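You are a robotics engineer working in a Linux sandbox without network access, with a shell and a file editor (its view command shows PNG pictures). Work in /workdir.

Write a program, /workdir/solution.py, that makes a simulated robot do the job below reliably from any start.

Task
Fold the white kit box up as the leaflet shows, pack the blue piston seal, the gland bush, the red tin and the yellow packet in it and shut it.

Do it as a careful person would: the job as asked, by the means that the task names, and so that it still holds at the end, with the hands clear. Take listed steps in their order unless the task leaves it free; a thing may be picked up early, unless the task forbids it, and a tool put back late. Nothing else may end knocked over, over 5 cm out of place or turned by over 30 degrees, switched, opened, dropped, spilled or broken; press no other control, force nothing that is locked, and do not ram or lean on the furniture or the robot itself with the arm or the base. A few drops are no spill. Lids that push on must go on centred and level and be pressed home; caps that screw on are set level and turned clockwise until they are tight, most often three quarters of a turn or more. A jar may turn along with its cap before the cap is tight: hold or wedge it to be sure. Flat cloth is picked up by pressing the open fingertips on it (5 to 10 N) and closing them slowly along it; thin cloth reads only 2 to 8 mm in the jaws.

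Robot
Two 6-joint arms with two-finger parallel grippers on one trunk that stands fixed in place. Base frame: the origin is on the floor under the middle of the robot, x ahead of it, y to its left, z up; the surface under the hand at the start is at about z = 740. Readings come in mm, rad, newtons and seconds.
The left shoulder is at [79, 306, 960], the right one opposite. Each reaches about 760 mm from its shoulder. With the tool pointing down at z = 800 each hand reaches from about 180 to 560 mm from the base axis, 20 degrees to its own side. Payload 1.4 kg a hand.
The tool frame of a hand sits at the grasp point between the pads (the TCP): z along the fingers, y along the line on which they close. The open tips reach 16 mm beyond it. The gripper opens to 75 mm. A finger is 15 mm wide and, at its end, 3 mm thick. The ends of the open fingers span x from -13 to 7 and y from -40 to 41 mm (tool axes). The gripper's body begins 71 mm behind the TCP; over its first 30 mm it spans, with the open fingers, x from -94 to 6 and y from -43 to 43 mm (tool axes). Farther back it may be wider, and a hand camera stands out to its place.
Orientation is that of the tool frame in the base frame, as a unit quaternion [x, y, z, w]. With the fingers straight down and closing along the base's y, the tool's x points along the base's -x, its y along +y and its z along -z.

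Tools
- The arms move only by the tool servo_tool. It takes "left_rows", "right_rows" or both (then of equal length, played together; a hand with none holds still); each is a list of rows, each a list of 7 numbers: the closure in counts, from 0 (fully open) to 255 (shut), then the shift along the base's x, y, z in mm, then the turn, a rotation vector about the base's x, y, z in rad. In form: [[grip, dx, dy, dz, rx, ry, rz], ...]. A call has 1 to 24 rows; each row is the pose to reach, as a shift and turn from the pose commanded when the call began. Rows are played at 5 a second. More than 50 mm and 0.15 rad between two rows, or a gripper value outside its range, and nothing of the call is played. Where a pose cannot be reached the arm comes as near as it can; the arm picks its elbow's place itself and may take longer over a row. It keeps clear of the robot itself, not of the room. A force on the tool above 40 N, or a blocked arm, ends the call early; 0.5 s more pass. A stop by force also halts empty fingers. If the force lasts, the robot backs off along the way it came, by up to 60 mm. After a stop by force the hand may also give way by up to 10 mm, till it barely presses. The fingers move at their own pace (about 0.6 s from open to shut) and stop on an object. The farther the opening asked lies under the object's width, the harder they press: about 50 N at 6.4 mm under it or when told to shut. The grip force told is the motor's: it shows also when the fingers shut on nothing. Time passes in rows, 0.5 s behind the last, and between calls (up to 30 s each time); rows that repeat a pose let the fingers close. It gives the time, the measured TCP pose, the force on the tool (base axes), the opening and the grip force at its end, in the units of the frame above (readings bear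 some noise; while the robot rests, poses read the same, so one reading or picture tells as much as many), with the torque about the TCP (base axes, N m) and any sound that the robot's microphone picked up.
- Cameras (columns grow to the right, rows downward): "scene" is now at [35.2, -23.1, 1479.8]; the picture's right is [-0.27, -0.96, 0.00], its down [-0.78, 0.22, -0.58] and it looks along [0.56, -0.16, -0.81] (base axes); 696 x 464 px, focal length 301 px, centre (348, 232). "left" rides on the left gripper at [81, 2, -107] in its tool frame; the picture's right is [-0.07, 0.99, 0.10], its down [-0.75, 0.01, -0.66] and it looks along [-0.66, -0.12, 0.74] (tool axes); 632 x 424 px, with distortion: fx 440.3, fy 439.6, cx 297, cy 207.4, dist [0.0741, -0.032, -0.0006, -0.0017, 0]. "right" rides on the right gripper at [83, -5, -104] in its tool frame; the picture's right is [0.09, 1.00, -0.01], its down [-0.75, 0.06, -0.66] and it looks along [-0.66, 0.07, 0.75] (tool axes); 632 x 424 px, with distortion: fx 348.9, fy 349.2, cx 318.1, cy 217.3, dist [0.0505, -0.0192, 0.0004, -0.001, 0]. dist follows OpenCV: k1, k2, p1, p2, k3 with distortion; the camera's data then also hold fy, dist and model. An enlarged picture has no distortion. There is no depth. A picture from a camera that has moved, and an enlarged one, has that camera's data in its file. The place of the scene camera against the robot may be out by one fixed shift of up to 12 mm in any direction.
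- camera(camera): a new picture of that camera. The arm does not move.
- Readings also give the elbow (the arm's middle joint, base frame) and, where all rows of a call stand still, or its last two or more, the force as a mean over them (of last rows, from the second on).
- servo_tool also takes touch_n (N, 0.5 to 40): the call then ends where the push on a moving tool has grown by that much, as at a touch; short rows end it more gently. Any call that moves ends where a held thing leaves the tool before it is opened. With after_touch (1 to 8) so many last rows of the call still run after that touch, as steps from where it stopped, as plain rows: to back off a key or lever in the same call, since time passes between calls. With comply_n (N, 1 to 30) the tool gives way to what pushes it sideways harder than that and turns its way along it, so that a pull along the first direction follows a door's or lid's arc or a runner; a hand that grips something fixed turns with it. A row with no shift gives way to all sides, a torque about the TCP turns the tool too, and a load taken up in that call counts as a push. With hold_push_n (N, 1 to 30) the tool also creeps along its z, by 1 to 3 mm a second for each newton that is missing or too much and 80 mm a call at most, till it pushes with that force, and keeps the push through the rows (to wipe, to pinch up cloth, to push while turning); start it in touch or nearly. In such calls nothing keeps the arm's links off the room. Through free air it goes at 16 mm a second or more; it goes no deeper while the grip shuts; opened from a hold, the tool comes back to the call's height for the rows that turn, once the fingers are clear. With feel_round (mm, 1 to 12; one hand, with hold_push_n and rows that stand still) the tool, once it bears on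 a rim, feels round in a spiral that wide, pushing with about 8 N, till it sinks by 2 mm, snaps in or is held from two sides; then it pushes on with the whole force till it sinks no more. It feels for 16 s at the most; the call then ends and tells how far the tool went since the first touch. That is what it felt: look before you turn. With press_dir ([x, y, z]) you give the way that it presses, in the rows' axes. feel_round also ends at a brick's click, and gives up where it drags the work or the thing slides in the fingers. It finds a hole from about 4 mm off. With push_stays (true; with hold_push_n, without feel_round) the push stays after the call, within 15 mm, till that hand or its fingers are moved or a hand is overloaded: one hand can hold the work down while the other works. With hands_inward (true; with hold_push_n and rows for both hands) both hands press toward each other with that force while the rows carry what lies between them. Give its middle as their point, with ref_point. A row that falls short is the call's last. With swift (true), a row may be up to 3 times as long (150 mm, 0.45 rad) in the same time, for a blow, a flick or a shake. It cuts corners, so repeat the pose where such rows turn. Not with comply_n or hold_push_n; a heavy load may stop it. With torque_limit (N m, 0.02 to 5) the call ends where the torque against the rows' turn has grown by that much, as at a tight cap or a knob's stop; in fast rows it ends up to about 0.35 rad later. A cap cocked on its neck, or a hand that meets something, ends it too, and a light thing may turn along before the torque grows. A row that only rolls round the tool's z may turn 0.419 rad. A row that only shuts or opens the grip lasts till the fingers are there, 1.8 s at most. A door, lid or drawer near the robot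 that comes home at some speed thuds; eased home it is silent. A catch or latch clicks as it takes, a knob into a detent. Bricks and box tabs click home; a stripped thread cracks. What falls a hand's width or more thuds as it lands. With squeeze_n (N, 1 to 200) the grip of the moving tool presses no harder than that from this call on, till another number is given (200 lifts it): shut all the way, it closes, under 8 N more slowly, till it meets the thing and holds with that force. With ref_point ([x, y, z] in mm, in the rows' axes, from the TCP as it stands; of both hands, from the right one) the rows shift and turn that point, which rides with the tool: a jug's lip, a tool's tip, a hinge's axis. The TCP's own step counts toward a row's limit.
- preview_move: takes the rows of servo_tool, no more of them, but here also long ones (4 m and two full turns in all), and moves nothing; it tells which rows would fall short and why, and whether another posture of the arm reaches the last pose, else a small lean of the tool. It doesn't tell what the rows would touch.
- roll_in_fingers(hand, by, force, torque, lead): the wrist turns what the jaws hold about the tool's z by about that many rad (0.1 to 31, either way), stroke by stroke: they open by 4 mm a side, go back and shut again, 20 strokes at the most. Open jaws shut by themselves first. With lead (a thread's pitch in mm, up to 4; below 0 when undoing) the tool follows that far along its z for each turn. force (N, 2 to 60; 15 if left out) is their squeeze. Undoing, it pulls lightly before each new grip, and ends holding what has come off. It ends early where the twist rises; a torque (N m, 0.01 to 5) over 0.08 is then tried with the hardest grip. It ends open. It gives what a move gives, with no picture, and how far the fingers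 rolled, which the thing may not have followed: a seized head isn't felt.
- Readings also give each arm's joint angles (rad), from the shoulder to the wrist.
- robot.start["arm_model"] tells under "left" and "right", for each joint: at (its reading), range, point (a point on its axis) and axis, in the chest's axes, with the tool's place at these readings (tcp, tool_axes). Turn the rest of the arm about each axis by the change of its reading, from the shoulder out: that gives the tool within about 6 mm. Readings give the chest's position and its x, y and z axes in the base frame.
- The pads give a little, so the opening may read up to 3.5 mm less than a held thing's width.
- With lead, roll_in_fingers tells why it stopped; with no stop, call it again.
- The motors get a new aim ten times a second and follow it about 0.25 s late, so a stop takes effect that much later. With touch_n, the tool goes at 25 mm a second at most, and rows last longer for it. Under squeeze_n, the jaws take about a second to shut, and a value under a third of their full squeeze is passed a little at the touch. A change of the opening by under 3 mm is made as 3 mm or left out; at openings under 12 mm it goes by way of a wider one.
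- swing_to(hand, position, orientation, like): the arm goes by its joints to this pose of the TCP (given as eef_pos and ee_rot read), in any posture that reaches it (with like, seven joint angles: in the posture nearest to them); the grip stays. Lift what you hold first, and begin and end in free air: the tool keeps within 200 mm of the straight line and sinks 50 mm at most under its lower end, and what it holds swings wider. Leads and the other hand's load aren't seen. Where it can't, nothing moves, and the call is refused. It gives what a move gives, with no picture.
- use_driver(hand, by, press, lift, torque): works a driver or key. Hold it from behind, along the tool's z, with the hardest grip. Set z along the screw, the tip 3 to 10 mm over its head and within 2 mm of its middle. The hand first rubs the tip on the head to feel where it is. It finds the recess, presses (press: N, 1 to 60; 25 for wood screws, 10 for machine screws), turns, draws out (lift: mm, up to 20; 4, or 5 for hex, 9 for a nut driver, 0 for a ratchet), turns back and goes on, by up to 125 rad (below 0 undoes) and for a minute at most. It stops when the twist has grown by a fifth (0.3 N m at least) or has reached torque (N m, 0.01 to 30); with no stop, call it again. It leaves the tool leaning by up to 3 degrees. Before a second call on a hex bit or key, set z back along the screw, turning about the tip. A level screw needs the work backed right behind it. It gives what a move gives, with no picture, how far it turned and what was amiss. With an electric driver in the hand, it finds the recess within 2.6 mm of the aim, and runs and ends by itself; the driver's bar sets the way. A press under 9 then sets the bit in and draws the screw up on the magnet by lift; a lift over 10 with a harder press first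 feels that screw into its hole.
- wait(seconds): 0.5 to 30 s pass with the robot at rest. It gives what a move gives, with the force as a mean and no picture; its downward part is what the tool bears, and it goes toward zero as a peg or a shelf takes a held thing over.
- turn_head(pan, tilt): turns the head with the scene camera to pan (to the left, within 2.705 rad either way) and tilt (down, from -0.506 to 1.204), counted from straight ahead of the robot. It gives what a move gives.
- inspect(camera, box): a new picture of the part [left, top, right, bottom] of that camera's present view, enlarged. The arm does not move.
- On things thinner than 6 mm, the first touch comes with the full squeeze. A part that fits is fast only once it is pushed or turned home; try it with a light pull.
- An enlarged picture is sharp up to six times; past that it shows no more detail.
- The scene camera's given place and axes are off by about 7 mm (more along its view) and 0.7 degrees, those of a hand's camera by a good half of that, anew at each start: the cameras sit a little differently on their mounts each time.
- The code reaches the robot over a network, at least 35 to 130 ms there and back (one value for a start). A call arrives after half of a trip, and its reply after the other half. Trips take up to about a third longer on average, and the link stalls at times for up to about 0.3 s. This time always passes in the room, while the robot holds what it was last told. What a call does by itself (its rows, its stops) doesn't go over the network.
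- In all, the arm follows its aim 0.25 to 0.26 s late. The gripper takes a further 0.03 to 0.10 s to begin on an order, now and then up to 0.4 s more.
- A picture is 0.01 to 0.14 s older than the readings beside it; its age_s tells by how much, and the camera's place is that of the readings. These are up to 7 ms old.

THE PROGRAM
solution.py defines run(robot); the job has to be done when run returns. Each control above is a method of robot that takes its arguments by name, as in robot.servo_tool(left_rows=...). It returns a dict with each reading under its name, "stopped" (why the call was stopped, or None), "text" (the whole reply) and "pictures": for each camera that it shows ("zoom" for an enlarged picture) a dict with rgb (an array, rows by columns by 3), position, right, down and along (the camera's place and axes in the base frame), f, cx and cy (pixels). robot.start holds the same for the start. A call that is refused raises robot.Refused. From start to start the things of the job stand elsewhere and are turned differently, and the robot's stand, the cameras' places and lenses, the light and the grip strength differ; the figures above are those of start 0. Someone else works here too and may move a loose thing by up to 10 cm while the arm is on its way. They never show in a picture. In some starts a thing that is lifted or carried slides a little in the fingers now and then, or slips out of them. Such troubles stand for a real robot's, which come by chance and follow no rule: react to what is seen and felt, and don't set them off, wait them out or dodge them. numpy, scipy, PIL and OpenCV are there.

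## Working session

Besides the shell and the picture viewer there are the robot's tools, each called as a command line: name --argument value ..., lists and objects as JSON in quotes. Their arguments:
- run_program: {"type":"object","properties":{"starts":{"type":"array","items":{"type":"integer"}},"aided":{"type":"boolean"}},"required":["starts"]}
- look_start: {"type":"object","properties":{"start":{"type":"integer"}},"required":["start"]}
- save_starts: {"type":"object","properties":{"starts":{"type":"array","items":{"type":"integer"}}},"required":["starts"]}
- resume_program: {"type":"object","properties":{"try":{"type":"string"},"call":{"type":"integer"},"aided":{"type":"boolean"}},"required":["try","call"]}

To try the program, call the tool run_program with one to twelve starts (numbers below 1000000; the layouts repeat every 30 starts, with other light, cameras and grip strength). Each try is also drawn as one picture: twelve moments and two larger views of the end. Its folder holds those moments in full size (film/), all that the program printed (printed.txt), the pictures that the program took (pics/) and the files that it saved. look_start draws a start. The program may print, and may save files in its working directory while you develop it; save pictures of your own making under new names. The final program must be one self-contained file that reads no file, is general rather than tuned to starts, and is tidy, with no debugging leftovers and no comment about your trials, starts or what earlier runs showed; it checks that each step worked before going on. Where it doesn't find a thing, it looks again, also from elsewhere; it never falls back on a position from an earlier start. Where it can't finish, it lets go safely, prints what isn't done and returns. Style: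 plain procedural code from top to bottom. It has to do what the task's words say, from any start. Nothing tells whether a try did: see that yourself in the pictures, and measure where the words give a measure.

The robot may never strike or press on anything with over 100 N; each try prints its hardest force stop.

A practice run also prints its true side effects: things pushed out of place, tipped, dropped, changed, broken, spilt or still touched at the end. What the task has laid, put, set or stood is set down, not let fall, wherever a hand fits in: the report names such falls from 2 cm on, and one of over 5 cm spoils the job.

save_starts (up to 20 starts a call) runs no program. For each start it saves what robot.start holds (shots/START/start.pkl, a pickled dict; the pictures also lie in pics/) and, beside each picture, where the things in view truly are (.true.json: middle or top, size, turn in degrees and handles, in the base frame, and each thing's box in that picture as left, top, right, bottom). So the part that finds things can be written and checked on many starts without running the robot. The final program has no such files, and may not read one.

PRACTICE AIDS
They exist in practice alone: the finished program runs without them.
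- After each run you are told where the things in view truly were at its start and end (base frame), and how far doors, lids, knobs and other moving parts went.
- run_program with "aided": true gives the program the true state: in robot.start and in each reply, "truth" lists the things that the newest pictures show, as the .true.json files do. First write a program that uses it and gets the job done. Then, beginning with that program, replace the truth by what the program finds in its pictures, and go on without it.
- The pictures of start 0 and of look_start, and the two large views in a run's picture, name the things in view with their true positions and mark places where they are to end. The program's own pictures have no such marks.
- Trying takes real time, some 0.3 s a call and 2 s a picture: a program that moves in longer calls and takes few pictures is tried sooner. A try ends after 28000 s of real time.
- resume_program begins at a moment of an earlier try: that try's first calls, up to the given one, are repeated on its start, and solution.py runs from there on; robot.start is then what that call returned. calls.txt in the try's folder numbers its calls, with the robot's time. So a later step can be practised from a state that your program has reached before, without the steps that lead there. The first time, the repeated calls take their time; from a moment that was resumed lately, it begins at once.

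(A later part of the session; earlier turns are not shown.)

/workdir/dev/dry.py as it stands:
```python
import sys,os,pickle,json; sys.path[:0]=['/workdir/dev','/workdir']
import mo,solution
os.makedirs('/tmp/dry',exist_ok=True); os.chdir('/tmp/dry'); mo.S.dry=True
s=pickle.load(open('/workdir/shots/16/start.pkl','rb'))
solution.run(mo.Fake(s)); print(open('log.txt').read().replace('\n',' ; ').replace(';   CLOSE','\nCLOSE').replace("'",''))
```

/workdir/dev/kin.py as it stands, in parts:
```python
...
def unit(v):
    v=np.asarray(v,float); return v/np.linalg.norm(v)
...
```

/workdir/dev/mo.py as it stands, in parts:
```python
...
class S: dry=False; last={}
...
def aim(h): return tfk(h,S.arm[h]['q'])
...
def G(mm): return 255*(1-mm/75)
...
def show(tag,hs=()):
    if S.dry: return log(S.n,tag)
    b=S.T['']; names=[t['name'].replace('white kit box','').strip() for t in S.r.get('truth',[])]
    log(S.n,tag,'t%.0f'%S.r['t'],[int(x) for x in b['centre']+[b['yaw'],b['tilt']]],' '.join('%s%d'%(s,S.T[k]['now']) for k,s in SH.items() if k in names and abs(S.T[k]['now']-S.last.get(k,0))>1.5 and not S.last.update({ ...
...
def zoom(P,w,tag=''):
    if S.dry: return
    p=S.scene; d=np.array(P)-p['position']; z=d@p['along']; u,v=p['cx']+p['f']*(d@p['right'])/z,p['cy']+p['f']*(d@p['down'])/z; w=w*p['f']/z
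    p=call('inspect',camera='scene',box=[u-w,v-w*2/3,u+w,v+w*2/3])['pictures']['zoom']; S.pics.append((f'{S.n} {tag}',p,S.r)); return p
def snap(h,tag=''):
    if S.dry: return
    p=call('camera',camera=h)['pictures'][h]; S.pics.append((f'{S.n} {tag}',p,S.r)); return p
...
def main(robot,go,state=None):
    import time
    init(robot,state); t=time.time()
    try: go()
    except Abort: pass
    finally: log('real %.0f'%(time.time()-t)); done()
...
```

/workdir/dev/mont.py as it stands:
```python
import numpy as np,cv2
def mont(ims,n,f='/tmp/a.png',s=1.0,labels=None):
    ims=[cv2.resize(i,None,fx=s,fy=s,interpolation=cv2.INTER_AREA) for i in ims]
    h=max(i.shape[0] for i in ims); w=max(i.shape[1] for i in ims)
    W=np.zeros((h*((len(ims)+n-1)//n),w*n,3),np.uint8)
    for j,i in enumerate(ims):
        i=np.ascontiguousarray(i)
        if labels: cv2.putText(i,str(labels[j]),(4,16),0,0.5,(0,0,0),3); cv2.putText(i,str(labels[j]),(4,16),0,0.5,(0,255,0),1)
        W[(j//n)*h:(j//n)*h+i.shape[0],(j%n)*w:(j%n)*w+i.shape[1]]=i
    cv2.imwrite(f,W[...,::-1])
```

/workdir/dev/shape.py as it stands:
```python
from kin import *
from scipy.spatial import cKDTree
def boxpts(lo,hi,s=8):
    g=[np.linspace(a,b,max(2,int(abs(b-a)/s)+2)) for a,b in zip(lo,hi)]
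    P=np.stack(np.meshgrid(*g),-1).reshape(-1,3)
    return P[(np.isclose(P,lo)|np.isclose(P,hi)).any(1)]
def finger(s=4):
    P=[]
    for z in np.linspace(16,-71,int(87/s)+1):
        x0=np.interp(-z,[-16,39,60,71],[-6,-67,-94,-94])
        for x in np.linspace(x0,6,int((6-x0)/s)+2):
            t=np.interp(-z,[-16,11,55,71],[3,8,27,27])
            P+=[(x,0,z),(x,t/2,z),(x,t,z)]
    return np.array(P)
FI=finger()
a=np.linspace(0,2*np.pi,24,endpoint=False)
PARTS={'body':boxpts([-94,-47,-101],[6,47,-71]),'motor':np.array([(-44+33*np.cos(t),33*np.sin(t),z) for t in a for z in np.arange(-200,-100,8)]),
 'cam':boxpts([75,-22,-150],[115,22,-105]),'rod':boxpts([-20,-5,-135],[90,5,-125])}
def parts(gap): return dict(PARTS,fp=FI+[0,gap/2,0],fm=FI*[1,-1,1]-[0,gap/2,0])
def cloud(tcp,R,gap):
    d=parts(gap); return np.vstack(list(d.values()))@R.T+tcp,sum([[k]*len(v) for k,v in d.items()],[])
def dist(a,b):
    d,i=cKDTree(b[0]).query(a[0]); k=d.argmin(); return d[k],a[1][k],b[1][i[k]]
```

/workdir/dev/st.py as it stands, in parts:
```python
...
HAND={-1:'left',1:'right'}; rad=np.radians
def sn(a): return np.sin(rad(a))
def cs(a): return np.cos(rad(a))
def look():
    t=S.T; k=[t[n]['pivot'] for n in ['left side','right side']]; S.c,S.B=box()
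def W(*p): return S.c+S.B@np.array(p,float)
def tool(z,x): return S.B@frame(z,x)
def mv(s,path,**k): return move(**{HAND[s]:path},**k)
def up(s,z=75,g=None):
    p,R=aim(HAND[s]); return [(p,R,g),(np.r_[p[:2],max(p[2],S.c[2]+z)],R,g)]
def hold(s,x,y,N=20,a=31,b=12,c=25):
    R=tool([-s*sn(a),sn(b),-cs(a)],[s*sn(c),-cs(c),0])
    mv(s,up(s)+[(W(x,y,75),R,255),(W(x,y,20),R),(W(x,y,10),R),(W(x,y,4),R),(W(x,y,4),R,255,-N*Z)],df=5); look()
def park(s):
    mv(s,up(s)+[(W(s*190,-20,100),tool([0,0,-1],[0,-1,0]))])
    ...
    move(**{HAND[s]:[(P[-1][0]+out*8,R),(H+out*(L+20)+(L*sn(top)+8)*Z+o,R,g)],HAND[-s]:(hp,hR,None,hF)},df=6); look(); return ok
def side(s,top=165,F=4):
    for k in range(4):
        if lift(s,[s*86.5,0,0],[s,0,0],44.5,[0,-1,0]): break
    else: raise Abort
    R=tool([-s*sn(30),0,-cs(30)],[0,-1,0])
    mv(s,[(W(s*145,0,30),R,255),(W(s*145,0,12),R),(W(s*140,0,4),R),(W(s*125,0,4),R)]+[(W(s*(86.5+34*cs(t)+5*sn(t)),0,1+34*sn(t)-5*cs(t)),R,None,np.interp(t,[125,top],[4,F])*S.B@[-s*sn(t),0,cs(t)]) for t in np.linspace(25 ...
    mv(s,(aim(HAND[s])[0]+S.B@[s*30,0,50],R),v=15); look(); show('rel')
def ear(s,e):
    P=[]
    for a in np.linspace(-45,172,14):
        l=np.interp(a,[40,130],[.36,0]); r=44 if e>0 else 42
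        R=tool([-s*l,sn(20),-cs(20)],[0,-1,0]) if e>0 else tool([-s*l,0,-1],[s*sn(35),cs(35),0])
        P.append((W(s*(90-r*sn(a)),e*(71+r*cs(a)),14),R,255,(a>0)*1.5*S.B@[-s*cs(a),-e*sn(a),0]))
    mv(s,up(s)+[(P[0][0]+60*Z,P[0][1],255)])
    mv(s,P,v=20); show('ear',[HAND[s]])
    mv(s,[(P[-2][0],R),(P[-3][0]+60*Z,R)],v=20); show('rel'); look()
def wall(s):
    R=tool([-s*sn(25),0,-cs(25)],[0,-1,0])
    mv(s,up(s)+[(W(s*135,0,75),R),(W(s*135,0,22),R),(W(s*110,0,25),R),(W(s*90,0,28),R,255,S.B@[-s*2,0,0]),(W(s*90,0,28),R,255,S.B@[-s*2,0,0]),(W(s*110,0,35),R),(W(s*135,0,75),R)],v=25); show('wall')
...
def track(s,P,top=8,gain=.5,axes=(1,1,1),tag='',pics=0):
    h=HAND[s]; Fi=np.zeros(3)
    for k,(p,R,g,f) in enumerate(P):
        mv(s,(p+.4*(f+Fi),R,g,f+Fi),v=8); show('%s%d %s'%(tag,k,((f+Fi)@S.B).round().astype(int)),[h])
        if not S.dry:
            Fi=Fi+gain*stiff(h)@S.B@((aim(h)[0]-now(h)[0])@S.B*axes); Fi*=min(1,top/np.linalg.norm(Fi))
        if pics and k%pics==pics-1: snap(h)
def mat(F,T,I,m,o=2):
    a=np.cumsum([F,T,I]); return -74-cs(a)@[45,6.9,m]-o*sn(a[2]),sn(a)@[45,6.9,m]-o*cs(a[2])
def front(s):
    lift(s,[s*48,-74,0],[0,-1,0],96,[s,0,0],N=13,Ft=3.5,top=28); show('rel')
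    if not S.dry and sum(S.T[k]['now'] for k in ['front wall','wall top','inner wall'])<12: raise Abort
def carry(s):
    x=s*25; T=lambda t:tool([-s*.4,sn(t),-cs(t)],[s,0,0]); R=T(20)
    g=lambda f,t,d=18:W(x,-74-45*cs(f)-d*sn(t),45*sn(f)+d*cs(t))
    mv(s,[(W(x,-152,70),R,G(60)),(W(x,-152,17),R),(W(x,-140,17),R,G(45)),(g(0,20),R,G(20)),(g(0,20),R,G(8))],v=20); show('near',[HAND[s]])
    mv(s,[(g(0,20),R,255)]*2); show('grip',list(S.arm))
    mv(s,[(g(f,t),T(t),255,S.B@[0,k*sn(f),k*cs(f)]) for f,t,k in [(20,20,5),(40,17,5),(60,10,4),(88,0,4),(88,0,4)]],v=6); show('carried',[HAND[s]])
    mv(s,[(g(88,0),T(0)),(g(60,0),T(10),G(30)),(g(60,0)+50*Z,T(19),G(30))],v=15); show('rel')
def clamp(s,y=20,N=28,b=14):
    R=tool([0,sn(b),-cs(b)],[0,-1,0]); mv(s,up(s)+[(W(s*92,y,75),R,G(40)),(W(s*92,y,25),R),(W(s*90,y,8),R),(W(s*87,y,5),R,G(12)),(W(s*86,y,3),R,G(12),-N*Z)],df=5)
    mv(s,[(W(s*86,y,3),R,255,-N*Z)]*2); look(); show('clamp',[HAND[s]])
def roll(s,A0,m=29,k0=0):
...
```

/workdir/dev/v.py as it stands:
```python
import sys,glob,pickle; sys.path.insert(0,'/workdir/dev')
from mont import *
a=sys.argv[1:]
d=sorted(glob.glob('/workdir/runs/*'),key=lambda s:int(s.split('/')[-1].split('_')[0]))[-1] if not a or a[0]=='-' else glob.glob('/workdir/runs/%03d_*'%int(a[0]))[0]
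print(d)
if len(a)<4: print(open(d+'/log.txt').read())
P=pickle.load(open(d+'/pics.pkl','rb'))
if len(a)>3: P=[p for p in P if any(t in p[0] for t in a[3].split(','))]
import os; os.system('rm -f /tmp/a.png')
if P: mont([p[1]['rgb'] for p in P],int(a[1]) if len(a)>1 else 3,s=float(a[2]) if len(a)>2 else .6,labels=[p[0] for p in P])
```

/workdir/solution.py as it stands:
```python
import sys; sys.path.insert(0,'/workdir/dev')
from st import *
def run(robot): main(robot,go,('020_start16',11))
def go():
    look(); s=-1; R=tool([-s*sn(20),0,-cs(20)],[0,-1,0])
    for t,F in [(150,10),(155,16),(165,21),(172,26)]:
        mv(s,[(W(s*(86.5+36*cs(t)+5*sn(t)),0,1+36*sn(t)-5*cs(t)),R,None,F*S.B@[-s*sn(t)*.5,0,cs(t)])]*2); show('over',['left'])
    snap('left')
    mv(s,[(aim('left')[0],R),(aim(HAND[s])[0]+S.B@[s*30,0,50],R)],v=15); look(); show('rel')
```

resume_program --try "020_start16" --call 11 --aided true

```text
start 16: the program ran to its end; ended at 41 s after 6 calls; force stops 0; side effects: sk box is still touched; picture: runs/040_start16/film.png
truly, at the start (base frame, mm): white kit box middle [361.0, 7.0, 735.0], turned -92.0 degrees; blue piston seal middle [283.0, 229.0, 742.0], turned 62.0 degrees; white kit box inside top [363.0, 7.0, 737.0], turned -92.0 degrees; gland bush middle [517.0, 226.0, 742.0], turned -103.0 degrees; red tin middle [344.0, -291.0, 743.0], turned -123.0 degrees; yellow packet middle [295.0, -184.0, 743.0], turned -99.0 degrees; white kit box left front ear middle [266.0, 120.0, 735.0], turned to -0.0 degrees (shut 90.0, open 0.0); white kit box right side middle [357.0, -102.0, 735.0], turned to 0.0 degrees (shut 90.0, open 0.0); white kit box left side middle [365.0, 116.0, 735.0], turned to 0.0 degrees (shut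 90.0, open 0.0); white kit box right front ear middle [257.0, -98.0, 735.0], turned to -0.0 degrees (shut 90.0, open 0.0); white kit box front wall middle [264.0, 11.0, 735.0], turned to -0.0 degrees (shut 90.0, open 0.0); white kit box wall top middle [238.0, 12.0, 735.0], turned to -0.0 degrees (shut 90.0, open 0.0); white kit box right back ear middle [453.0, -106.0, 735.0], turned to 0.0 degrees (shut 90.0, open 0.0); white kit box inner wall middle [213.0, 13.0, 735.0], turned to 0.0 degrees (shut 90.0, open 0.0); white kit box left back ear middle [461.0, 112.0, 735.0], turned to 0.0 degrees (shut 90.0, open 0.0); white kit box back wall middle [458.0, 3.0, 735.0], turned to -0.0 degrees (shut 90.0, open 0.0)
truly, at the end (base frame, mm): white kit box middle [416.0, 5.0, 735.0], turned -92.0 degrees; blue piston seal middle [283.0, 229.0, 742.0], turned 62.0 degrees; white kit box inside top [418.0, 5.0, 737.0], turned -92.0 degrees; gland bush middle [517.0, 226.0, 742.0], turned -103.0 degrees; red tin middle [344.0, -291.0, 743.0], turned -123.0 degrees; yellow packet middle [295.0, -184.0, 743.0], turned -99.0 degrees; white kit box left side middle [419.0, 91.0, 758.0], turned to 90.8 degrees (shut 90.0, open 0.0); white kit box right side middle [412.0, -104.0, 735.0], turned to 0.0 degrees (shut 90.0, open 0.0); white kit box front wall middle [319.0, 8.0, 735.0], turned to 0.0 degrees (shut 90.0, open 0.0); white kit box left front ear middle [327.0, 112.0, 758.0], turned to -38.6 degrees (shut 90.0, open 0.0); white kit box back wall middle [513.0, 1.0, 735.0], turned to 0.0 degrees (shut 90.0, open 0.0); white kit box left back ear middle [510.0, 104.0, 758.0], turned to -38.7 degrees (shut 90.0, open 0.0); white kit box wall top middle [294.0, 9.0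, 735.0], turned to 0.0 degrees (shut 90.0, open 0.0); white kit box right front ear middle [313.0, -101.0, 735.0], turned to 0.0 degrees (shut 90.0, open 0.0); white kit box right back ear middle [508.0, -107.0, 735.0], turned to 0.0 degrees (shut 90.0, open 0.0); white kit box inner wall middle [268.0, 10.0, 735.0], turned to 0.0 degrees (shut 90.0, open 0.0)
truly, parts that move: white kit box left front ear turns from 90 (shut) to 0 (open) degrees: -0 at the start, -74.6 to -0 on the way, -38.6 at the end; white kit box right side turns from 90 (shut) to 0 (open) degrees: 0 at the start, 0 to 0 on the way, 0 at the end; white kit box left side turns from 90 (shut) to 0 (open) degrees: 0 at the start, 0 to 160.3 on the way, 90.8 at the end; white kit box right front ear turns from 90 (shut) to 0 (open) degrees: -0 at the start, -0 to -0 on the way, 0 at the end; white kit box front wall turns from 90 (shut) to 0 (open) degrees: -0 at the start, -0 to -0 on the way, 0 at the end; white kit box wall top turns from 90 (shut) to 0 (open) degrees: -0 at the start, -0 to -0 on the way, 0 at the end; white kit box right back ear turns from 90 (shut) to 0 (open) degrees: 0 at the start, 0 to 0 on the way, 0 at the end; white kit box inner wall turns from 90 (shut) to 0 (open) degrees: 0 at the start, 0 to 0 on the way, 0 at the end
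```

```bash
cd /workdir && python3 dev/v.py - 3 .55
```

```text
/workdir/runs/040_start16
12 over t34 [416, 5, 735, -92, 0] L141 LF-16 LB-16 | l err [-0.4  4.9 -4.9] F [-0.4  4.1  5.3] g0.0
13 over t35 [416, 5, 735, -92, 0]  | l err [-0.5  6.6 -4.1] F [-1.8  3.9 12.5] g0.0
14 over t36 [416, 5, 735, -92, 0] L147 LF-28 LB-28 | l err [-1.   8.7 -1.6] F [-2.   4.4 21.9] g0.0
15 over t38 [416, 5, 735, -92, 0] L160 LF-73 LB-73 | l err [-1.8  7.9 -3.6] F [-0.1  2.4 24.5] g0.0
17 rel t41 [416, 5, 735, -92, 0] L91 LF-38 LB-38
real 15
calls 17
```

```bash
cd /workdir && ls runs/037_start16 && cat runs/037_start16/solution.py runs/021_start16/solution.py runs/020_start16/solution.py 2>/dev/null | cut -c1-220 | head -50; head -c 900 runs/017_start16/solution.py
```

```text
calls.txt
film
film.png
hist.pkl
log.txt
pics.pkl
printed.txt
solution.py
states.pkl
import sys; sys.path.insert(0,'/workdir/dev')
from st import *
def run(robot): main(robot,go,('021_start16',38))
def go():
    look(); p,R=aim('right'); d=S.B@[0,1,0]
    mv(1,[(p,R,255,-7*Z),(p,R,255,-7*Z+4*d),(p+22*d,R,255,-7*Z+4*d),(p+22*d,R,255,-7*Z),(p+22*d,R,255,-25*Z)],v=8); look()
    if S.dry: S.T['']['centre'][0]+=22; look()
    front(-1); wallup(-1); A=(48,52,0) if S.dry else [S.T[k]['now'] for k in ['front wall','wall top','inner wall']]; clamp(1,10); roll(-1,A)
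import sys; sys.path.insert(0,'/workdir/dev')
from st import *
def run(robot): main(robot,go,('020_start16',19))
def go():
    look(); hold(-1,-33,-15,16,c=0); ear(1,-1); ear(1,1); wall(1); park(-1); hold(1,33,-15,16,c=0); ear(-1,-1); ear(-1,1); wall(-1); park(-1)
    hold(1,4,28,25,b=3); show('held'); zoom(W(0,-30,0),160)
    front(-1); roll(-1)
import sys; sys.path.insert(0,'/workdir/dev')
from st import *
def run(robot): main(robot,go,('017_start16',6))
def go():
    look(); hold(1,15,0,28); show('hold',['right']); side(-1,170,13); park(1); hold(-1,-15,0,28); side(1,170,13)
    hold(-1,-35,0,16); ear(1,-1); ear(1,1); park(-1); hold(1,35,0,16); ear(-1,1); ear(-1,-1); park(-1)
    zoom(W(0,-30,0),160)
    hold(1,25,30,28); show('held')
    front(-1); roll(-1)
import sys; sys.path.insert(0,'/workdir/dev')
from st import *
def run(robot):
    init(robot); t=time.time()
    try: go()
    finally: log('real',time.time()-t); done()
def go():
    log(np.degrees(S.arm['left']['m']['rng']).round().tolist())
    head(0,1.1); look()
    R=tool([0,0,-1],[0,-1,0]); R2=DOWN; p=np.array([420,0,S.c[2]+2])
    mv(1,[(W(0,0,30),R,0),(W(0,0,10),R),(W(0,0,2),R),(W(0,0,2),R,0,-7*Z)]); show('press',['right'])
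    mv(1,[(W(0,0,2),R,0,-7*Z+[4.2,0,0]),(p,R2,0,-7*Z+[4.2,0,0]),(p,R2,0,-7*Z+[4.2,0,0])],v=10); show('drag',['right'])
    mv(1,up(1)); look(); show('up')
    for s in (-1,1):
        hold(-s,-s*15,0,28); show('hold',[HAND[-s]])
        for tilt in (14,24,34):
            for N in (10,14,18):
                lift(s,[s*86.5,0,0],[s,0,0],44.5,[0,-1,0],N=N,tilt=tilt,top=10,tag=f' {tilt} {N}')
        park(-s)
```

```bash
cd /workdir && python3 - <<'E'
s=open('dev/st.py').read()
i=s.index('def clamp'); old=s[i:]; open('dev/old_roll.txt','w').write(old); s=s[:i]
s+='''def roll(s,A0,m=33,k0=0,x=45):
    h=HAND[s]
    def at(yz,g,pit,f=(0,0)):
        R=tool([-s*.35,sn(pit),-cs(pit)],[s,0,0]); c=R[:,1]*np.sign(R[:,1]@S.B[:,1])
        return W(s*x,*yz)-c*g/2,R,G(g),S.B@[0,*f]
    F,T,I=A0
    if not k0: mv(s,up(s,110)+[at((mat(F,T,I,m,22)[0],110),0,20)]+[at(mat(F,T,I,m,o),0,20) for o in (22,15,8)],v=20)
    P=[at(mat(*a,m,o),g,pit,f) for a,o,g,pit,f in [((62,T+3,I),6,0,20,(.7,0)),((76,T+5,I),6,0,20,(.7,0)),((84,T+10,I+3),5,0,20,(1,-1)),((90,T+20,I+5),4,15,18,(1,-2)),((90,70,7),3,50,14,(1,-3)),((90,88,10),2,55,10,(0,-5)),((90,100,15),2,55,8,(-1,-6)),((90,103,28),1,45,6,(-2,-7)),((90,100,43),0,30,4,(0,-7))]]
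    track(s,P[k0:],top=3,axes=(0,1,1),tag='r',pics=4)
    for g in (22,16,11,6):
        mv(s,[at((-75.4+max(g,9.7),11),max(g,9.7),2,(0,-4))[:2]+(G(g),-4*Z)]*2); show('pinch',[h])
    snap(h)
    mv(s,[at((-60,11),20,2)]*2); show('open',[h])
    mv(s,[at((-45,11),50,2),at((-45,90),50,2)],v=15); show('rel'); snap(h)
'''
s=s.replace('''def side(s,top=165,F=4):''','''def side(s,F=25):''')
s=s.replace('''R,None,np.interp(t,[125,top],[4,F])*S.B@[-s*sn(t),0,cs(t)]) for t in np.linspace(25,top,13)]); show('over',[HAND[s]])
    mv(s,(aim(HAND[s])[0]+S.B@[s*30,0,50],R),v=15)''','''R,None,np.interp(t,[125,150],[4,10])*S.B@[-s*sn(t),0,cs(t)]) for t in np.linspace(25,150,11)]+[(W(s*(86.5+36*cs(t)+5*sn(t)),0,1+36*sn(t)-5*cs(t)),tool([-s*sn(25),0,-cs(25)],[0,-1,0]),None,f*S.B@[-s*sn(t)*.5,0,cs(t)]) for t,f in [(155,16),(170,F),(170,F)]]); show('over',[HAND[s]])
    mv(s,[aim(HAND[s]),(aim(HAND[s])[0]+S.B@[s*30,0,50],R)],v=15,df=8)''')
s=s.replace('np.linspace(-45,172,14)','np.linspace(-75,172,16)')
s=s.replace('Ft=3.5,top=28','Ft=3.5,top=22').replace('(60,10,4),(88,0,4),(88,0,4)','(60,10,5),(88,0,5),(88,0,5)')
s+='''def drag(s,d):
    p,R=aim(HAND[s]); u=unit(d); F=S.arm[HAND[s]]['F']
    mv(s,[(p,R,255,-7*Z),(p,R,255,-7*Z+4*u),(p+d,R,255,-7*Z+4*u),(p+d,R,255,-7*Z),(p+d,R,255,F)],v=8,df=5)
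    if S.dry: S.T['']['centre']=list(S.T['']['centre']+d)
    look(); show('drag')
'''
open('dev/st.py','w').write(s)
E
cat > solution.py <<'E'
import sys; sys.path.insert(0,'/workdir/dev')
from st import *
def run(robot): main(robot,go,('017_start16',6))
def go():
    look(); hold(1,15,0,28); side(-1); park(1); hold(-1,-15,0,28); side(1)
    hold(-1,-33,-15,16,c=0); ear(1,-1); ear(1,1); wall(1); park(-1); hold(1,33,-15,16,c=0); ear(-1,-1); ear(-1,1); wall(-1); park(-1)
    hold(1,4,28,25,b=3); drag(1,S.B@[0,22,0]); zoom(W(0,-30,0),160)
    front(-1); carry(-1); roll(-1,(43,25,0))
E
python3 dev/dry.py | grep -o 'CLOSE[^;]*\|IK[^;]*'
```

```text
IK left [338.7 138.3 808. ] 8.3 [0.47, 0.18, 2.3, 0.52, 1.27, -2.09] 
CLOSE 35 (joint, (-2, left, 5, 21)) 
IK left [338.  139.4 787.6] 2.8 [0.47, 0.24, 2.33, 0.43, 1.27, -2.09] 
IK left [338.4 138.9 767.8] 5.6 [0.47, 0.31, 2.36, 0.34, 1.27, -2.09] 
IK left [338.7 138.3 748. ] 8.3 [0.47, 0.38, 2.38, 0.25, 1.27, -2.09] 
IK left [327.5 134.  748. ] 1.8 [0.51, 0.35, 2.41, 0.22, 1.28, -2.09] 
CLOSE 37 (joint, (-2, left, 5, 0)) 
CLOSE 61 (real, (19, fp, body, 1)) 
CLOSE 62 (real, (20, fp, body, 0)) 
CLOSE 63 (real, (21, body, body, 0)) 
CLOSE 64 (real, (18, body, body, 0)) 
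CLOSE 65 (real, (21, body, body, 0)) 
CLOSE 69 (real, (18, fp, body, 0)) 
```

```bash
cd /workdir && sed -i 's/np.linspace(-75,172,16)/np.linspace(-68,172,16)/; s/\[s\*sn(35),cs(35),0\]/[s*sn(np.interp(a,[-45,40],[50,35])),cs(35),0]/' dev/st.py && python3 dev/dry.py | grep -o 'CLOSE[^;]*\|IK[^;]*' | head -3
```

```text
CLOSE 61 (real, (19, fp, body, 1)) 
CLOSE 62 (real, (20, fp, body, 0)) 
CLOSE 63 (real, (21, body, body, 0)) 
```

resume_program --try "017_start16" --call 6 --aided true

```text
start 16: the program ran to its end; ended at 150 s after 44 calls; force stops 0; side effects: sk box is still touched; picture: runs/041_start16/film.png
truly, at the start (base frame, mm): white kit box middle [361.0, 7.0, 735.0], turned -92.0 degrees; blue piston seal middle [283.0, 229.0, 742.0], turned 62.0 degrees; white kit box inside top [363.0, 7.0, 737.0], turned -92.0 degrees; gland bush middle [517.0, 226.0, 742.0], turned -103.0 degrees; red tin middle [344.0, -291.0, 743.0], turned -123.0 degrees; yellow packet middle [295.0, -184.0, 743.0], turned -99.0 degrees; white kit box left front ear middle [266.0, 120.0, 735.0], turned to -0.0 degrees (shut 90.0, open 0.0); white kit box right side middle [357.0, -102.0, 735.0], turned to 0.0 degrees (shut 90.0, open 0.0); white kit box left side middle [365.0, 116.0, 735.0], turned to 0.0 degrees (shut 90.0, open 0.0); white kit box right front ear middle [257.0, -98.0, 735.0], turned to -0.0 degrees (shut 90.0, open 0.0); white kit box front wall middle [264.0, 11.0, 735.0], turned to -0.0 degrees (shut 90.0, open 0.0); white kit box wall top middle [238.0, 12.0, 735.0], turned to -0.0 degrees (shut 90.0, open 0.0); white kit box right back ear middle [453.0, -106.0, 735.0], turned to 0.0 degrees (shut 90.0, open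 0.0); white kit box inner wall middle [213.0, 13.0, 735.0], turned to 0.0 degrees (shut 90.0, open 0.0); white kit box left back ear middle [461.0, 112.0, 735.0], turned to 0.0 degrees (shut 90.0, open 0.0); white kit box back wall middle [458.0, 3.0, 735.0], turned to -0.0 degrees (shut 90.0, open 0.0)
truly, at the end (base frame, mm): white kit box middle [438.0, 6.0, 735.0], turned -92.0 degrees; blue piston seal middle [283.0, 229.0, 742.0], turned 62.0 degrees; white kit box inside top [439.0, 5.0, 737.0], turned -92.0 degrees; gland bush middle [517.0, 226.0, 742.0], turned -103.0 degrees; red tin middle [344.0, -291.0, 743.0], turned -123.0 degrees; yellow packet middle [295.0, -184.0, 743.0], turned -99.0 degrees; white kit box right back ear middle [506.0, -62.0, 761.0], turned to 89.3 degrees (shut 90.0, open 0.0); white kit box back wall middle [534.0, 1.0, 735.0], turned to 0.0 degrees (shut 90.0, open 0.0); white kit box right side middle [434.0, -84.0, 758.0], turned to 81.6 degrees (shut 90.0, open 0.0); white kit box inner wall middle [290.0, 12.0, 739.0], turned to -0.2 degrees (shut 90.0, open 0.0); white kit box left back ear middle [511.0, 66.0, 760.0], turned to 89.3 degrees (shut 90.0, open 0.0); white kit box wall top middle [315.0, 11.0, 736.0], turned to 7.2 degrees (shut 90.0, open 0.0); white kit box right front ear middle [364.0, -53.0, 762.0], turned to 89.6 degrees (shut 90.0, open 0.0); white kit box left side middle [441.0, 94.0, 758.0], turned to 83.9 degrees (shut 90.0, open 0.0); white kit box front wall middle [341.0, 10.0, 735.0], turned to -0.0 degrees (shut 90.0, open 0.0); white kit box left front ear middle [369.0, 69.0, 761.0], turned to 89.6 degrees (shut 90.0, open 0.0)
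truly, parts that move: white kit box left front ear turns from 90 (shut) to 0 (open) degrees: -0 at the start, -39.7 to 172 on the way, 89.6 at the end; white kit box right side turns from 90 (shut) to 0 (open) degrees: 0 at the start, 0 to 148.2 on the way, 81.6 at the end; white kit box left side turns from 90 (shut) to 0 (open) degrees: 0 at the start, 0 to 150.5 on the way, 83.9 at the end; white kit box right front ear turns from 90 (shut) to 0 (open) degrees: -0 at the start, -31.4 to 172 on the way, 89.6 at the end; white kit box front wall turns from 90 (shut) to 0 (open) degrees: -0 at the start, -0 to 5.5 on the way, -0 at the end; white kit box wall top turns from 90 (shut) to 0 (open) degrees: -0 at the start, -0 to 19.8 on the way, 7.2 at the end; white kit box right back ear turns from 90 (shut) to 0 (open) degrees: 0 at the start, -31.3 to 172 on the way, 89.3 at the end; white kit box inner wall turns from 90 (shut) to 0 (open) degrees: 0 at the start, -0.2 to 14.9 on the way, -0.2 at the end
```

```bash
cd /workdir && python3 dev/v.py - 3 .55
```

```text
/workdir/runs/041_start16
10 lift t27 [416, 5, 735, -92, 0] L30 | l err [-0.8 -3.1 -5.5] F [ 1.9 15.1  2.3] g21.8
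13 over t36 [416, 5, 735, -92, 0] L150 LF-39 LB-39 | l err [ 1.8  9.2 -0.7] F [-0.6  5.  25.6] g0.0
14 rel t38 [416, 5, 735, -92, 0] L84 LF-30 LB-30
18 lift t54 [416, 5, 735, -92, 0] R47 | r err [-0.  12.   3.4] F [ -4.  -13.1   5.6] g21.2
21 over t62 [416, 5, 735, -92, 0] R148 RF-31 RB-31 | r err [-3.  -9.5 -3.4] F [ 0.3 -2.7 25.3] g0.0
22 rel t64 [416, 5, 735, -92, 0] R81 RF-16 RB-16
26 ear t79 [416, 5, 735, -92, 0] R72 RF172 | r err [-2.7  5.1 -1.6] F [-1.7  3.3 -0.3] g0.0
27 rel t80 [416, 5, 735, -92, 0] RF90
30 ear t91 [416, 5, 735, -92, 0] R66 RB172 | r err [-2.5  2.5  0.7] F [1.8 3.3 0.6] g0.0
31 rel t92 [416, 5, 735, -92, 0] R64 RB90
32 wall t96 [416, 5, 735, -92, 0] R81
37 ear t113 [416, 5, 735, -92, 0] L79 LF172 | l err [-1.2 -6.4  0.6] F [ 0.4 -4.8  0.5] g0.0
38 rel t114 [416, 5, 735, -92, 0] LF90
41 ear t124 [416, 5, 735, -92, 0] L69 LB172 | l err [-0.5 -3.8 -2. ] F [ 2.  -4.8 -0.2] g0.0
42 rel t126 [416, 5, 735, -92, 0] LB90
43 wall t130 [416, 5, 735, -92, 0] L83
46 drag t140 [436, 6, 735, -92, 0] 
49 lift t149 [438, 6, 735, -92, 0] F5 T19 I14 | l err [8.3 1.6 2.5] F [-10.3   1.3   3.1] g19.7
50 rel t150 [438, 6, 735, -92, 0] F0 T7 I0
real 216
calls 50
```

View /tmp/a.png

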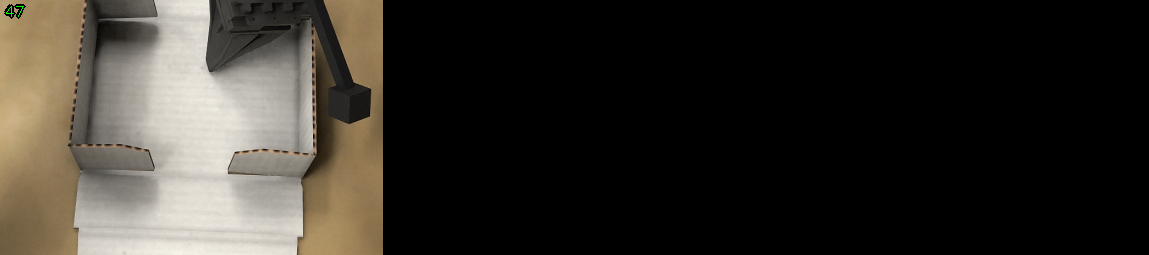

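```bash
cd /workdir && sed -i 's/Ft=3.5,top=22/Ft=3.5,top=28/' dev/st.py && cat > solution.py <<'E'
import sys; sys.path.insert(0,'/workdir/dev')
from st import *
def run(robot): main(robot,go,('041_start16',50))
def go():
    look(); front(-1); carry(-1); roll(-1,(43,25,0))
E
```

```text
(no output)
```

resume_program --try "041_start16" --call 50 --aided true

```text
start 16: the program ran to its end; ended at 195 s after 30 calls; force stops 0; side effects: sk box is still touched; picture: runs/042_start16/film.png
truly, at the start (base frame, mm): white kit box middle [361.0, 7.0, 735.0], turned -92.0 degrees; blue piston seal middle [283.0, 229.0, 742.0], turned 62.0 degrees; white kit box inside top [363.0, 7.0, 737.0], turned -92.0 degrees; gland bush middle [517.0, 226.0, 742.0], turned -103.0 degrees; red tin middle [344.0, -291.0, 743.0], turned -123.0 degrees; yellow packet middle [295.0, -184.0, 743.0], turned -99.0 degrees; white kit box left front ear middle [266.0, 120.0, 735.0], turned to -0.0 degrees (shut 90.0, open 0.0); white kit box right side middle [357.0, -102.0, 735.0], turned to 0.0 degrees (shut 90.0, open 0.0); white kit box left side middle [365.0, 116.0, 735.0], turned to 0.0 degrees (shut 90.0, open 0.0); white kit box right front ear middle [257.0, -98.0, 735.0], turned to -0.0 degrees (shut 90.0, open 0.0); white kit box front wall middle [264.0, 11.0, 735.0], turned to -0.0 degrees (shut 90.0, open 0.0); white kit box wall top middle [238.0, 12.0, 735.0], turned to -0.0 degrees (shut 90.0, open 0.0); white kit box right back ear middle [453.0, -106.0, 735.0], turned to 0.0 degrees (shut 90.0, open 0.0); white kit box inner wall middle [213.0, 13.0, 735.0], turned to 0.0 degrees (shut 90.0, open 0.0); white kit box left back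 ear middle [461.0, 112.0, 735.0], turned to 0.0 degrees (shut 90.0, open 0.0); white kit box back wall middle [458.0, 3.0, 735.0], turned to -0.0 degrees (shut 90.0, open 0.0)
truly, at the end (base frame, mm): white kit box middle [437.0, 5.0, 735.0], turned -93.0 degrees; blue piston seal middle [283.0, 229.0, 742.0], turned 62.0 degrees; white kit box inside top [439.0, 5.0, 737.0], turned -93.0 degrees; gland bush middle [517.0, 226.0, 742.0], turned -103.0 degrees; red tin middle [344.0, -291.0, 743.0], turned -123.0 degrees; yellow packet middle [295.0, -184.0, 743.0], turned -99.0 degrees; white kit box right back ear middle [505.0, -63.0, 761.0], turned to 89.3 degrees (shut 90.0, open 0.0); white kit box inner wall middle [354.0, 9.0, 787.0], turned to 70.5 degrees (shut 90.0, open 0.0); white kit box back wall middle [534.0, 1.0, 735.0], turned to 0.0 degrees (shut 90.0, open 0.0); white kit box left front ear middle [369.0, 69.0, 761.0], turned to 88.3 degrees (shut 90.0, open 0.0); white kit box right side middle [433.0, -85.0, 758.0], turned to 81.6 degrees (shut 90.0, open 0.0); white kit box wall top middle [335.0, 10.0, 774.0], turned to 30.8 degrees (shut 90.0, open 0.0); white kit box left back ear middle [511.0, 65.0, 760.0], turned to 89.3 degrees (shut 90.0, open 0.0); white kit box front wall middle [349.0, 9.0, 753.0], turned to 51.7 degrees (shut 90.0, open 0.0); white kit box left side middle [441.0, 94.0, 758.0], turned to 83.9 degrees (shut 90.0, open 0.0); white kit box lid middle [626.0, -3.0, 735.0], turned to -0.0 degrees (shut 90.0, open 0.0)
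truly, parts that move: white kit box left front ear turns from 90 (shut) to 0 (open) degrees: -0 at the start, -39.7 to 172 on the way, 88.3 at the end; white kit box right side turns from 90 (shut) to 0 (open) degrees: 0 at the start, 0 to 148.2 on the way, 81.6 at the end; white kit box left side turns from 90 (shut) to 0 (open) degrees: 0 at the start, 0 to 150.5 on the way, 83.9 at the end; white kit box right front ear turns from 90 (shut) to 0 (open) degrees: -0 at the start, -31.4 to 172 on the way, 88.2 at the end; white kit box front wall turns from 90 (shut) to 0 (open) degrees: -0 at the start, -0 to 91.8 on the way, 51.7 at the end; white kit box wall top turns from 90 (shut) to 0 (open) degrees: -0 at the start, -0 to 57.9 on the way, 30.8 at the end; white kit box right back ear turns from 90 (shut) to 0 (open) degrees: 0 at the start, -31.3 to 172 on the way, 89.3 at the end; white kit box inner wall turns from 90 (shut) to 0 (open) degrees: 0 at the start, -5.3 to 121.4 on the way, 70.5 at the end
```

```bash
cd /workdir && python3 dev/v.py - 4 .5
```

```text
/workdir/runs/042_start16
51 lift t155 [438, 5, 735, -93, 0] L83 R81 LF89 RF89 LB89 RB89 F27 T40 I13 | l err [38.7 -5.2 11.3] F [-4.4  2.  -0.5] g19.1
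52 rel t157 [438, 5, 735, -93, 0] F9 T17 I2
STOP 53 stopped in row 10 (left hand): the held thing left the tool; the commanded pose is now the measured one
54 near t162 [438, 5, 735, -93, 0] F5 T36 I19 | l err [-4.2  2.6 -1.2] F [-3.3  1.9  3.3] g8.1
55 grip t163 [438, 5, 735, -93, 0] T40 I24 | l err [-0.8  2.  -0.5] F [-2.3  1.1  4.9] g2.3 | r err [ -7.7  -4.9 -11. ] F [ 0.7 -0.7 25.2] g0.0
56 carried t166 [438, 5, 735, -93, 0] F87 T7 I-5 | l err [ 3.2  3.4 -3.4] F [-7.3  2.6 -1.8] g2.3
57 rel t168 [438, 5, 735, -93, 0] F42 T19 I3
59 r0 [0 1 0] t173 [438, 5, 735, -93, 0] F61 | l err [-1.   0.7 -2.6] F [-3.6  2.1  0.2] g0.0
60 r1 [0 0 1] t174 [438, 5, 735, -93, 0] F74 T21 | l err [-2.9  1.  -2. ] F [-1.6  0.1 -0.1] g0.0
61 r2 [0 1 0] t175 [438, 5, 735, -93, 0] F84 T25 I6 | l err [-2.9  1.4 -1.3] F [-2.2  0.4  0.7] g0.0
62 r3 [ 0  1 -1] t176 [438, 5, 735, -93, 0] LF95 RF94 F91 T36 I12 | l err [-0.7  1.1 -0.1] F [-3.5  0.6  2.4] g14.8
64 r4 [ 0  1 -2] t177 [438, 5, 735, -93, 0] LF106 RF101 T52 I19 | l err [2.6 0.8 4.8] F [-3.3  1.8  3.3] g49.9
65 r5 [ 0  1 -5] t179 [438, 5, 735, -93, 0] LF101 T46 I50 | l err [1.8 0.7 5.2] F [-2.9  1.6  7.1] g56.0
66 r6 [ 0  0 -8] t180 [438, 5, 735, -93, 0] R85 LF93 RF93 T49 I83 | l err [-2.7  0.3 -5.2] F [-1.9  2.3  5.9] g56.0
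67 r7 [ 0 -1 -7] t181 [438, 5, 735, -93, 0] L85 LF89 RF89 F88 I97 | l err [-3.   1.7 -6.4] F [1.  0.  3.1] g45.2
69 r8 [ 0  0 -6] t182 [438, 5, 735, -93, 0] I104 | l err [-0.3  1.7 -6.3] F [-2.1  0.3  3. ] g28.4
STOP 70 stopped in row 2 (left hand): the held thing left the tool; the commanded pose is now the measured one
71 pinch t185 [438, 5, 735, -92, 0] R87 I115 | l err [-2.2  2.  -3.7] F [-1.5 -0.1  1.8] g20.3
72 pinch t186 [438, 5, 735, -92, 0] L87 F90 I120 | l err [-2.9  0.4 -4.1] F [ 3.1 -2.   3.3] g14.8
STOP 73 stopped in row 2 (left hand): the held thing left the tool; the commanded pose is now the measured one
STOP 74 stopped in row 2 (left hand): the held thing left the tool; the commanded pose is now the measured one
75 pinch t190 [437, 5, 735, -93, 0] T56 | l err [-2.6  0.2 -4.2] F [ 3.6 -2.6 -0.3] g10.7
76 pinch t191 [437, 5, 735, -93, 0] T57 | l err [-2.3  0.4 -4.4] F [ 4.8 -1.9  1.1] g8.7
78 open t192 [437, 5, 735, -93, 0] T48 I115 | l err [ 2.5  0.1 -2.4] F [ 1.1 -0.3 -1.7] g20.3
79 rel t194 [437, 5, 735, -93, 0] L83 R81 F51 T30 I70
real 85
calls 80
```

View /tmp/a.png

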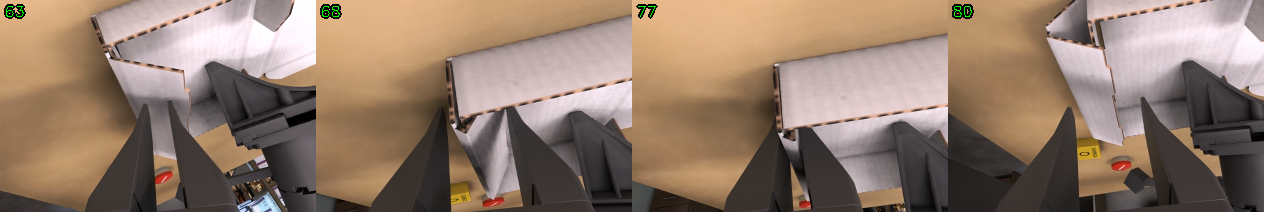

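```bash
cd /workdir && cat > solution.py <<'E'
import sys; sys.path.insert(0,'/workdir/dev')
from st import *
def run(robot): main(robot,go,('042_start16',75))
def go():
    look(); s=1; R=tool([-s*sn(20),sn(5),-cs(20)],[s*sn(25),-cs(25),0])
    mv(s,up(s)+[(W(50,-69,70),R),(W(50,-69,52),R)],v=20,df=6); show('above',['right'])
    for N in (6,12,18,24,30):
        mv(s,[(W(50,-69,47),R,255,-N*Z)]*2); show('press%d'%N,['right'])
    snap('left'); p,Q=aim('left')
    mv(-1,[(p,Q,G(40))]*2); show('open')
    mv(s,up(s,100),df=6); show('up'); snap('left')
E
python3 dev/dry.py | grep -o 'CLOSE[^;]*\|IK[^;]*' | head -3
```

```text
CLOSE 76 (real, (-4, w5, body, 14)) (cmd, (15, w5, w6, 12)) 
CLOSE 77 (real, (3, w5, body, 0)) 
CLOSE 78 (real, (3, w5, body, 0)) 
```

resume_program --try "042_start16" --call 75 --aided true

```text
start 16: the program ran to its end; ended at 193 s after 1 calls; force stops 0; side effects: sk box front is still touched; sk box inner is still touched; picture: runs/043_start16/film.png
truly, at the start (base frame, mm): white kit box middle [361.0, 7.0, 735.0], turned -92.0 degrees; blue piston seal middle [283.0, 229.0, 742.0], turned 62.0 degrees; white kit box inside top [363.0, 7.0, 737.0], turned -92.0 degrees; gland bush middle [517.0, 226.0, 742.0], turned -103.0 degrees; red tin middle [344.0, -291.0, 743.0], turned -123.0 degrees; yellow packet middle [295.0, -184.0, 743.0], turned -99.0 degrees; white kit box left front ear middle [266.0, 120.0, 735.0], turned to -0.0 degrees (shut 90.0, open 0.0); white kit box right side middle [357.0, -102.0, 735.0], turned to 0.0 degrees (shut 90.0, open 0.0); white kit box left side middle [365.0, 116.0, 735.0], turned to 0.0 degrees (shut 90.0, open 0.0); white kit box right front ear middle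 [257.0, -98.0, 735.0], turned to -0.0 degrees (shut 90.0, open 0.0); white kit box front wall middle [264.0, 11.0, 735.0], turned to -0.0 degrees (shut 90.0, open 0.0); white kit box wall top middle [238.0, 12.0, 735.0], turned to -0.0 degrees (shut 90.0, open 0.0); white kit box right back ear middle [453.0, -106.0, 735.0], turned to 0.0 degrees (shut 90.0, open 0.0); white kit box inner wall middle [213.0, 13.0, 735.0], turned to 0.0 degrees (shut 90.0, open 0.0); white kit box left back ear middle [461.0, 112.0, 735.0], turned to 0.0 degrees (shut 90.0, open 0.0); white kit box back wall middle [458.0, 3.0, 735.0], turned to -0.0 degrees (shut 90.0, open 0.0)
truly, at the end (base frame, mm): white kit box middle [437.0, 5.0, 735.0], turned -93.0 degrees; blue piston seal middle [283.0, 229.0, 742.0], turned 62.0 degrees; white kit box inside top [439.0, 5.0, 737.0], turned -93.0 degrees; red tin middle [344.0, -291.0, 743.0], turned -123.0 degrees; yellow packet middle [295.0, -184.0, 743.0], turned -99.0 degrees; white kit box left front ear middle [369.0, 67.0, 759.0], turned to 90.0 degrees (shut 90.0, open 0.0); white kit box front wall middle [363.0, 9.0, 758.0], turned to 90.5 degrees (shut 90.0, open 0.0); white kit box inner wall middle [370.0, 8.0, 762.0], turned to 120.1 degrees (shut 90.0, open 0.0); white kit box wall top middle [367.0, 9.0, 782.0], turned to 56.8 degrees (shut 90.0, open 0.0); white kit box right front ear middle [364.0, -50.0, 759.0], turned to 90.0 degrees (shut 90.0, open 0.0); white kit box left side middle [441.0, 93.0, 758.0], turned to 87.7 degrees (shut 90.0, open 0.0); white kit box right side middle [433.0, -82.0, 758.0], turned to 87.7 degrees (shut 90.0, open 0.0); white kit box right back ear middle [505.0, -60.0, 759.0],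 turned to 89.3 degrees (shut 90.0, open 0.0); white kit box back wall middle [534.0, 1.0, 735.0], turned to -0.0 degrees (shut 90.0, open 0.0); white kit box lid middle [625.0, -3.0, 735.0], turned to 0.0 degrees (shut 90.0, open 0.0); white kit box right lid wing middle [624.0, -102.0, 735.0], turned to 0.0 degrees (shut 90.0, open 0.0)
truly, parts that move: white kit box left front ear turns from 90 (shut) to 0 (open) degrees: -0 at the start, -0 to 106 on the way, 90 at the end; white kit box right side turns from 90 (shut) to 0 (open) degrees: 0 at the start, 0 to 87.7 on the way, 87.7 at the end; white kit box left side turns from 90 (shut) to 0 (open) degrees: 0 at the start, 0 to 87.7 on the way, 87.7 at the end; white kit box right front ear turns from 90 (shut) to 0 (open) degrees: -0 at the start, -0 to 101 on the way, 90 at the end; white kit box front wall turns from 90 (shut) to 0 (open) degrees: -0 at the start, -0 to 91.8 on the way, 90.5 at the end; white kit box wall top turns from 90 (shut) to 0 (open) degrees: -0 at the start, -0 to 56.8 on the way, 56.8 at the end; white kit box right back ear turns from 90 (shut) to 0 (open) degrees: 0 at the start, 0 to 89.3 on the way, 89.3 at the end; white kit box inner wall turns from 90 (shut) to 0 (open) degrees: 0 at the start, -5.3 to 121 on the way, 120.1 at the end
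```

```bash
cd /workdir && python3 dev/v.py - 4 .7
```

```text
/workdir/runs/043_start16
NOTE 76 right hand out of reach, approached as far as the arm can: row 14 (row 14: the arm would meet the other arm; short by 8.0 mm and 0.017 rad)
real 7
calls 76
```

View /tmp/a.png

```text
The path /tmp/a.png does not exist. Please provide a valid path.
```

```bash
cd /workdir && sed -i 's/R=tool(\[-s\*sn(20),sn(5),-cs(20)\],\[s\*sn(25),-cs(25),0\])/R=tool([-s*sn(22),sn(5),-cs(22)],[s*sn(5),-cs(5),0])/; s/W(50,/W(60,/g' solution.py && python3 dev/dry.py | grep -o 'CLOSE[^;]*\|IK[^;]*' | head -5; cat dev/col.py | head -50
```

```text
CLOSE 76 (real, (14, body, fp, 10)) 
from shape import *
import shape
PA={k:v[::3] for k,v in PARTS.items()}; F0=FI[::4]
def armcloud(m,q,gap):
    p,R,P,A,F=fk(m,q,True); d=dict(PA,fp=F0+[0,gap/2,0],fm=F0*[1,-1,1]-[0,gap/2,0]); out=[(k,v@R.T+p,0) for k,v in d.items()]
    w1=F[3][0]@(m['tcp']+m['R']@[-44,0,-240])+F[3][1]; w2=p+R@[-44,0,-166]; z=unit(w2-w1); x=np.cross(A[3],z)
    out+=[('fore',np.linspace(P[2],w1,8),38),('w1',[w1+15*z],53),('w5',[w1-60*x+77*z],38),('w6',[w2+57*R[:,2]],44)]
    return np.vstack([o[1] for o in out]),np.concatenate([[o[2]]*len(o[1]) for o in out]),np.array(sum([[o[0]]*len(o[1]) for o in out],[]))
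def adist(a,b):
    best=(1e9,)
    for r in np.unique(b[1]):
        j=np.where(b[1]==r)[0]; d,i=cKDTree(b[0][j]).query(a[0]); d=d-r-a[1]; k=d.argmin(); best=min(best,(round(d[k]),str(a[2][k]),str(b[2][j[i[k]]])))
    return best
def sub(a,ks):
    j=np.isin(a[2],ks); return a[0][j],a[1][j],a[2][j]
def body(a):
    P=a[0]; d=np.hypot(np.maximum(P[:,0]-145,0),np.maximum(P[:,2]-870,0))
    d=np.minimum(d,np.hypot(np.maximum(np.hypot(P[:,0]-79,abs(P[:,1])-306)-70,0),np.maximum(P[:,2]-990,0)))-a[1]; d[a[2]=='fore']=999
    return round(d.min()),str(a[2][d.argmin()])
```

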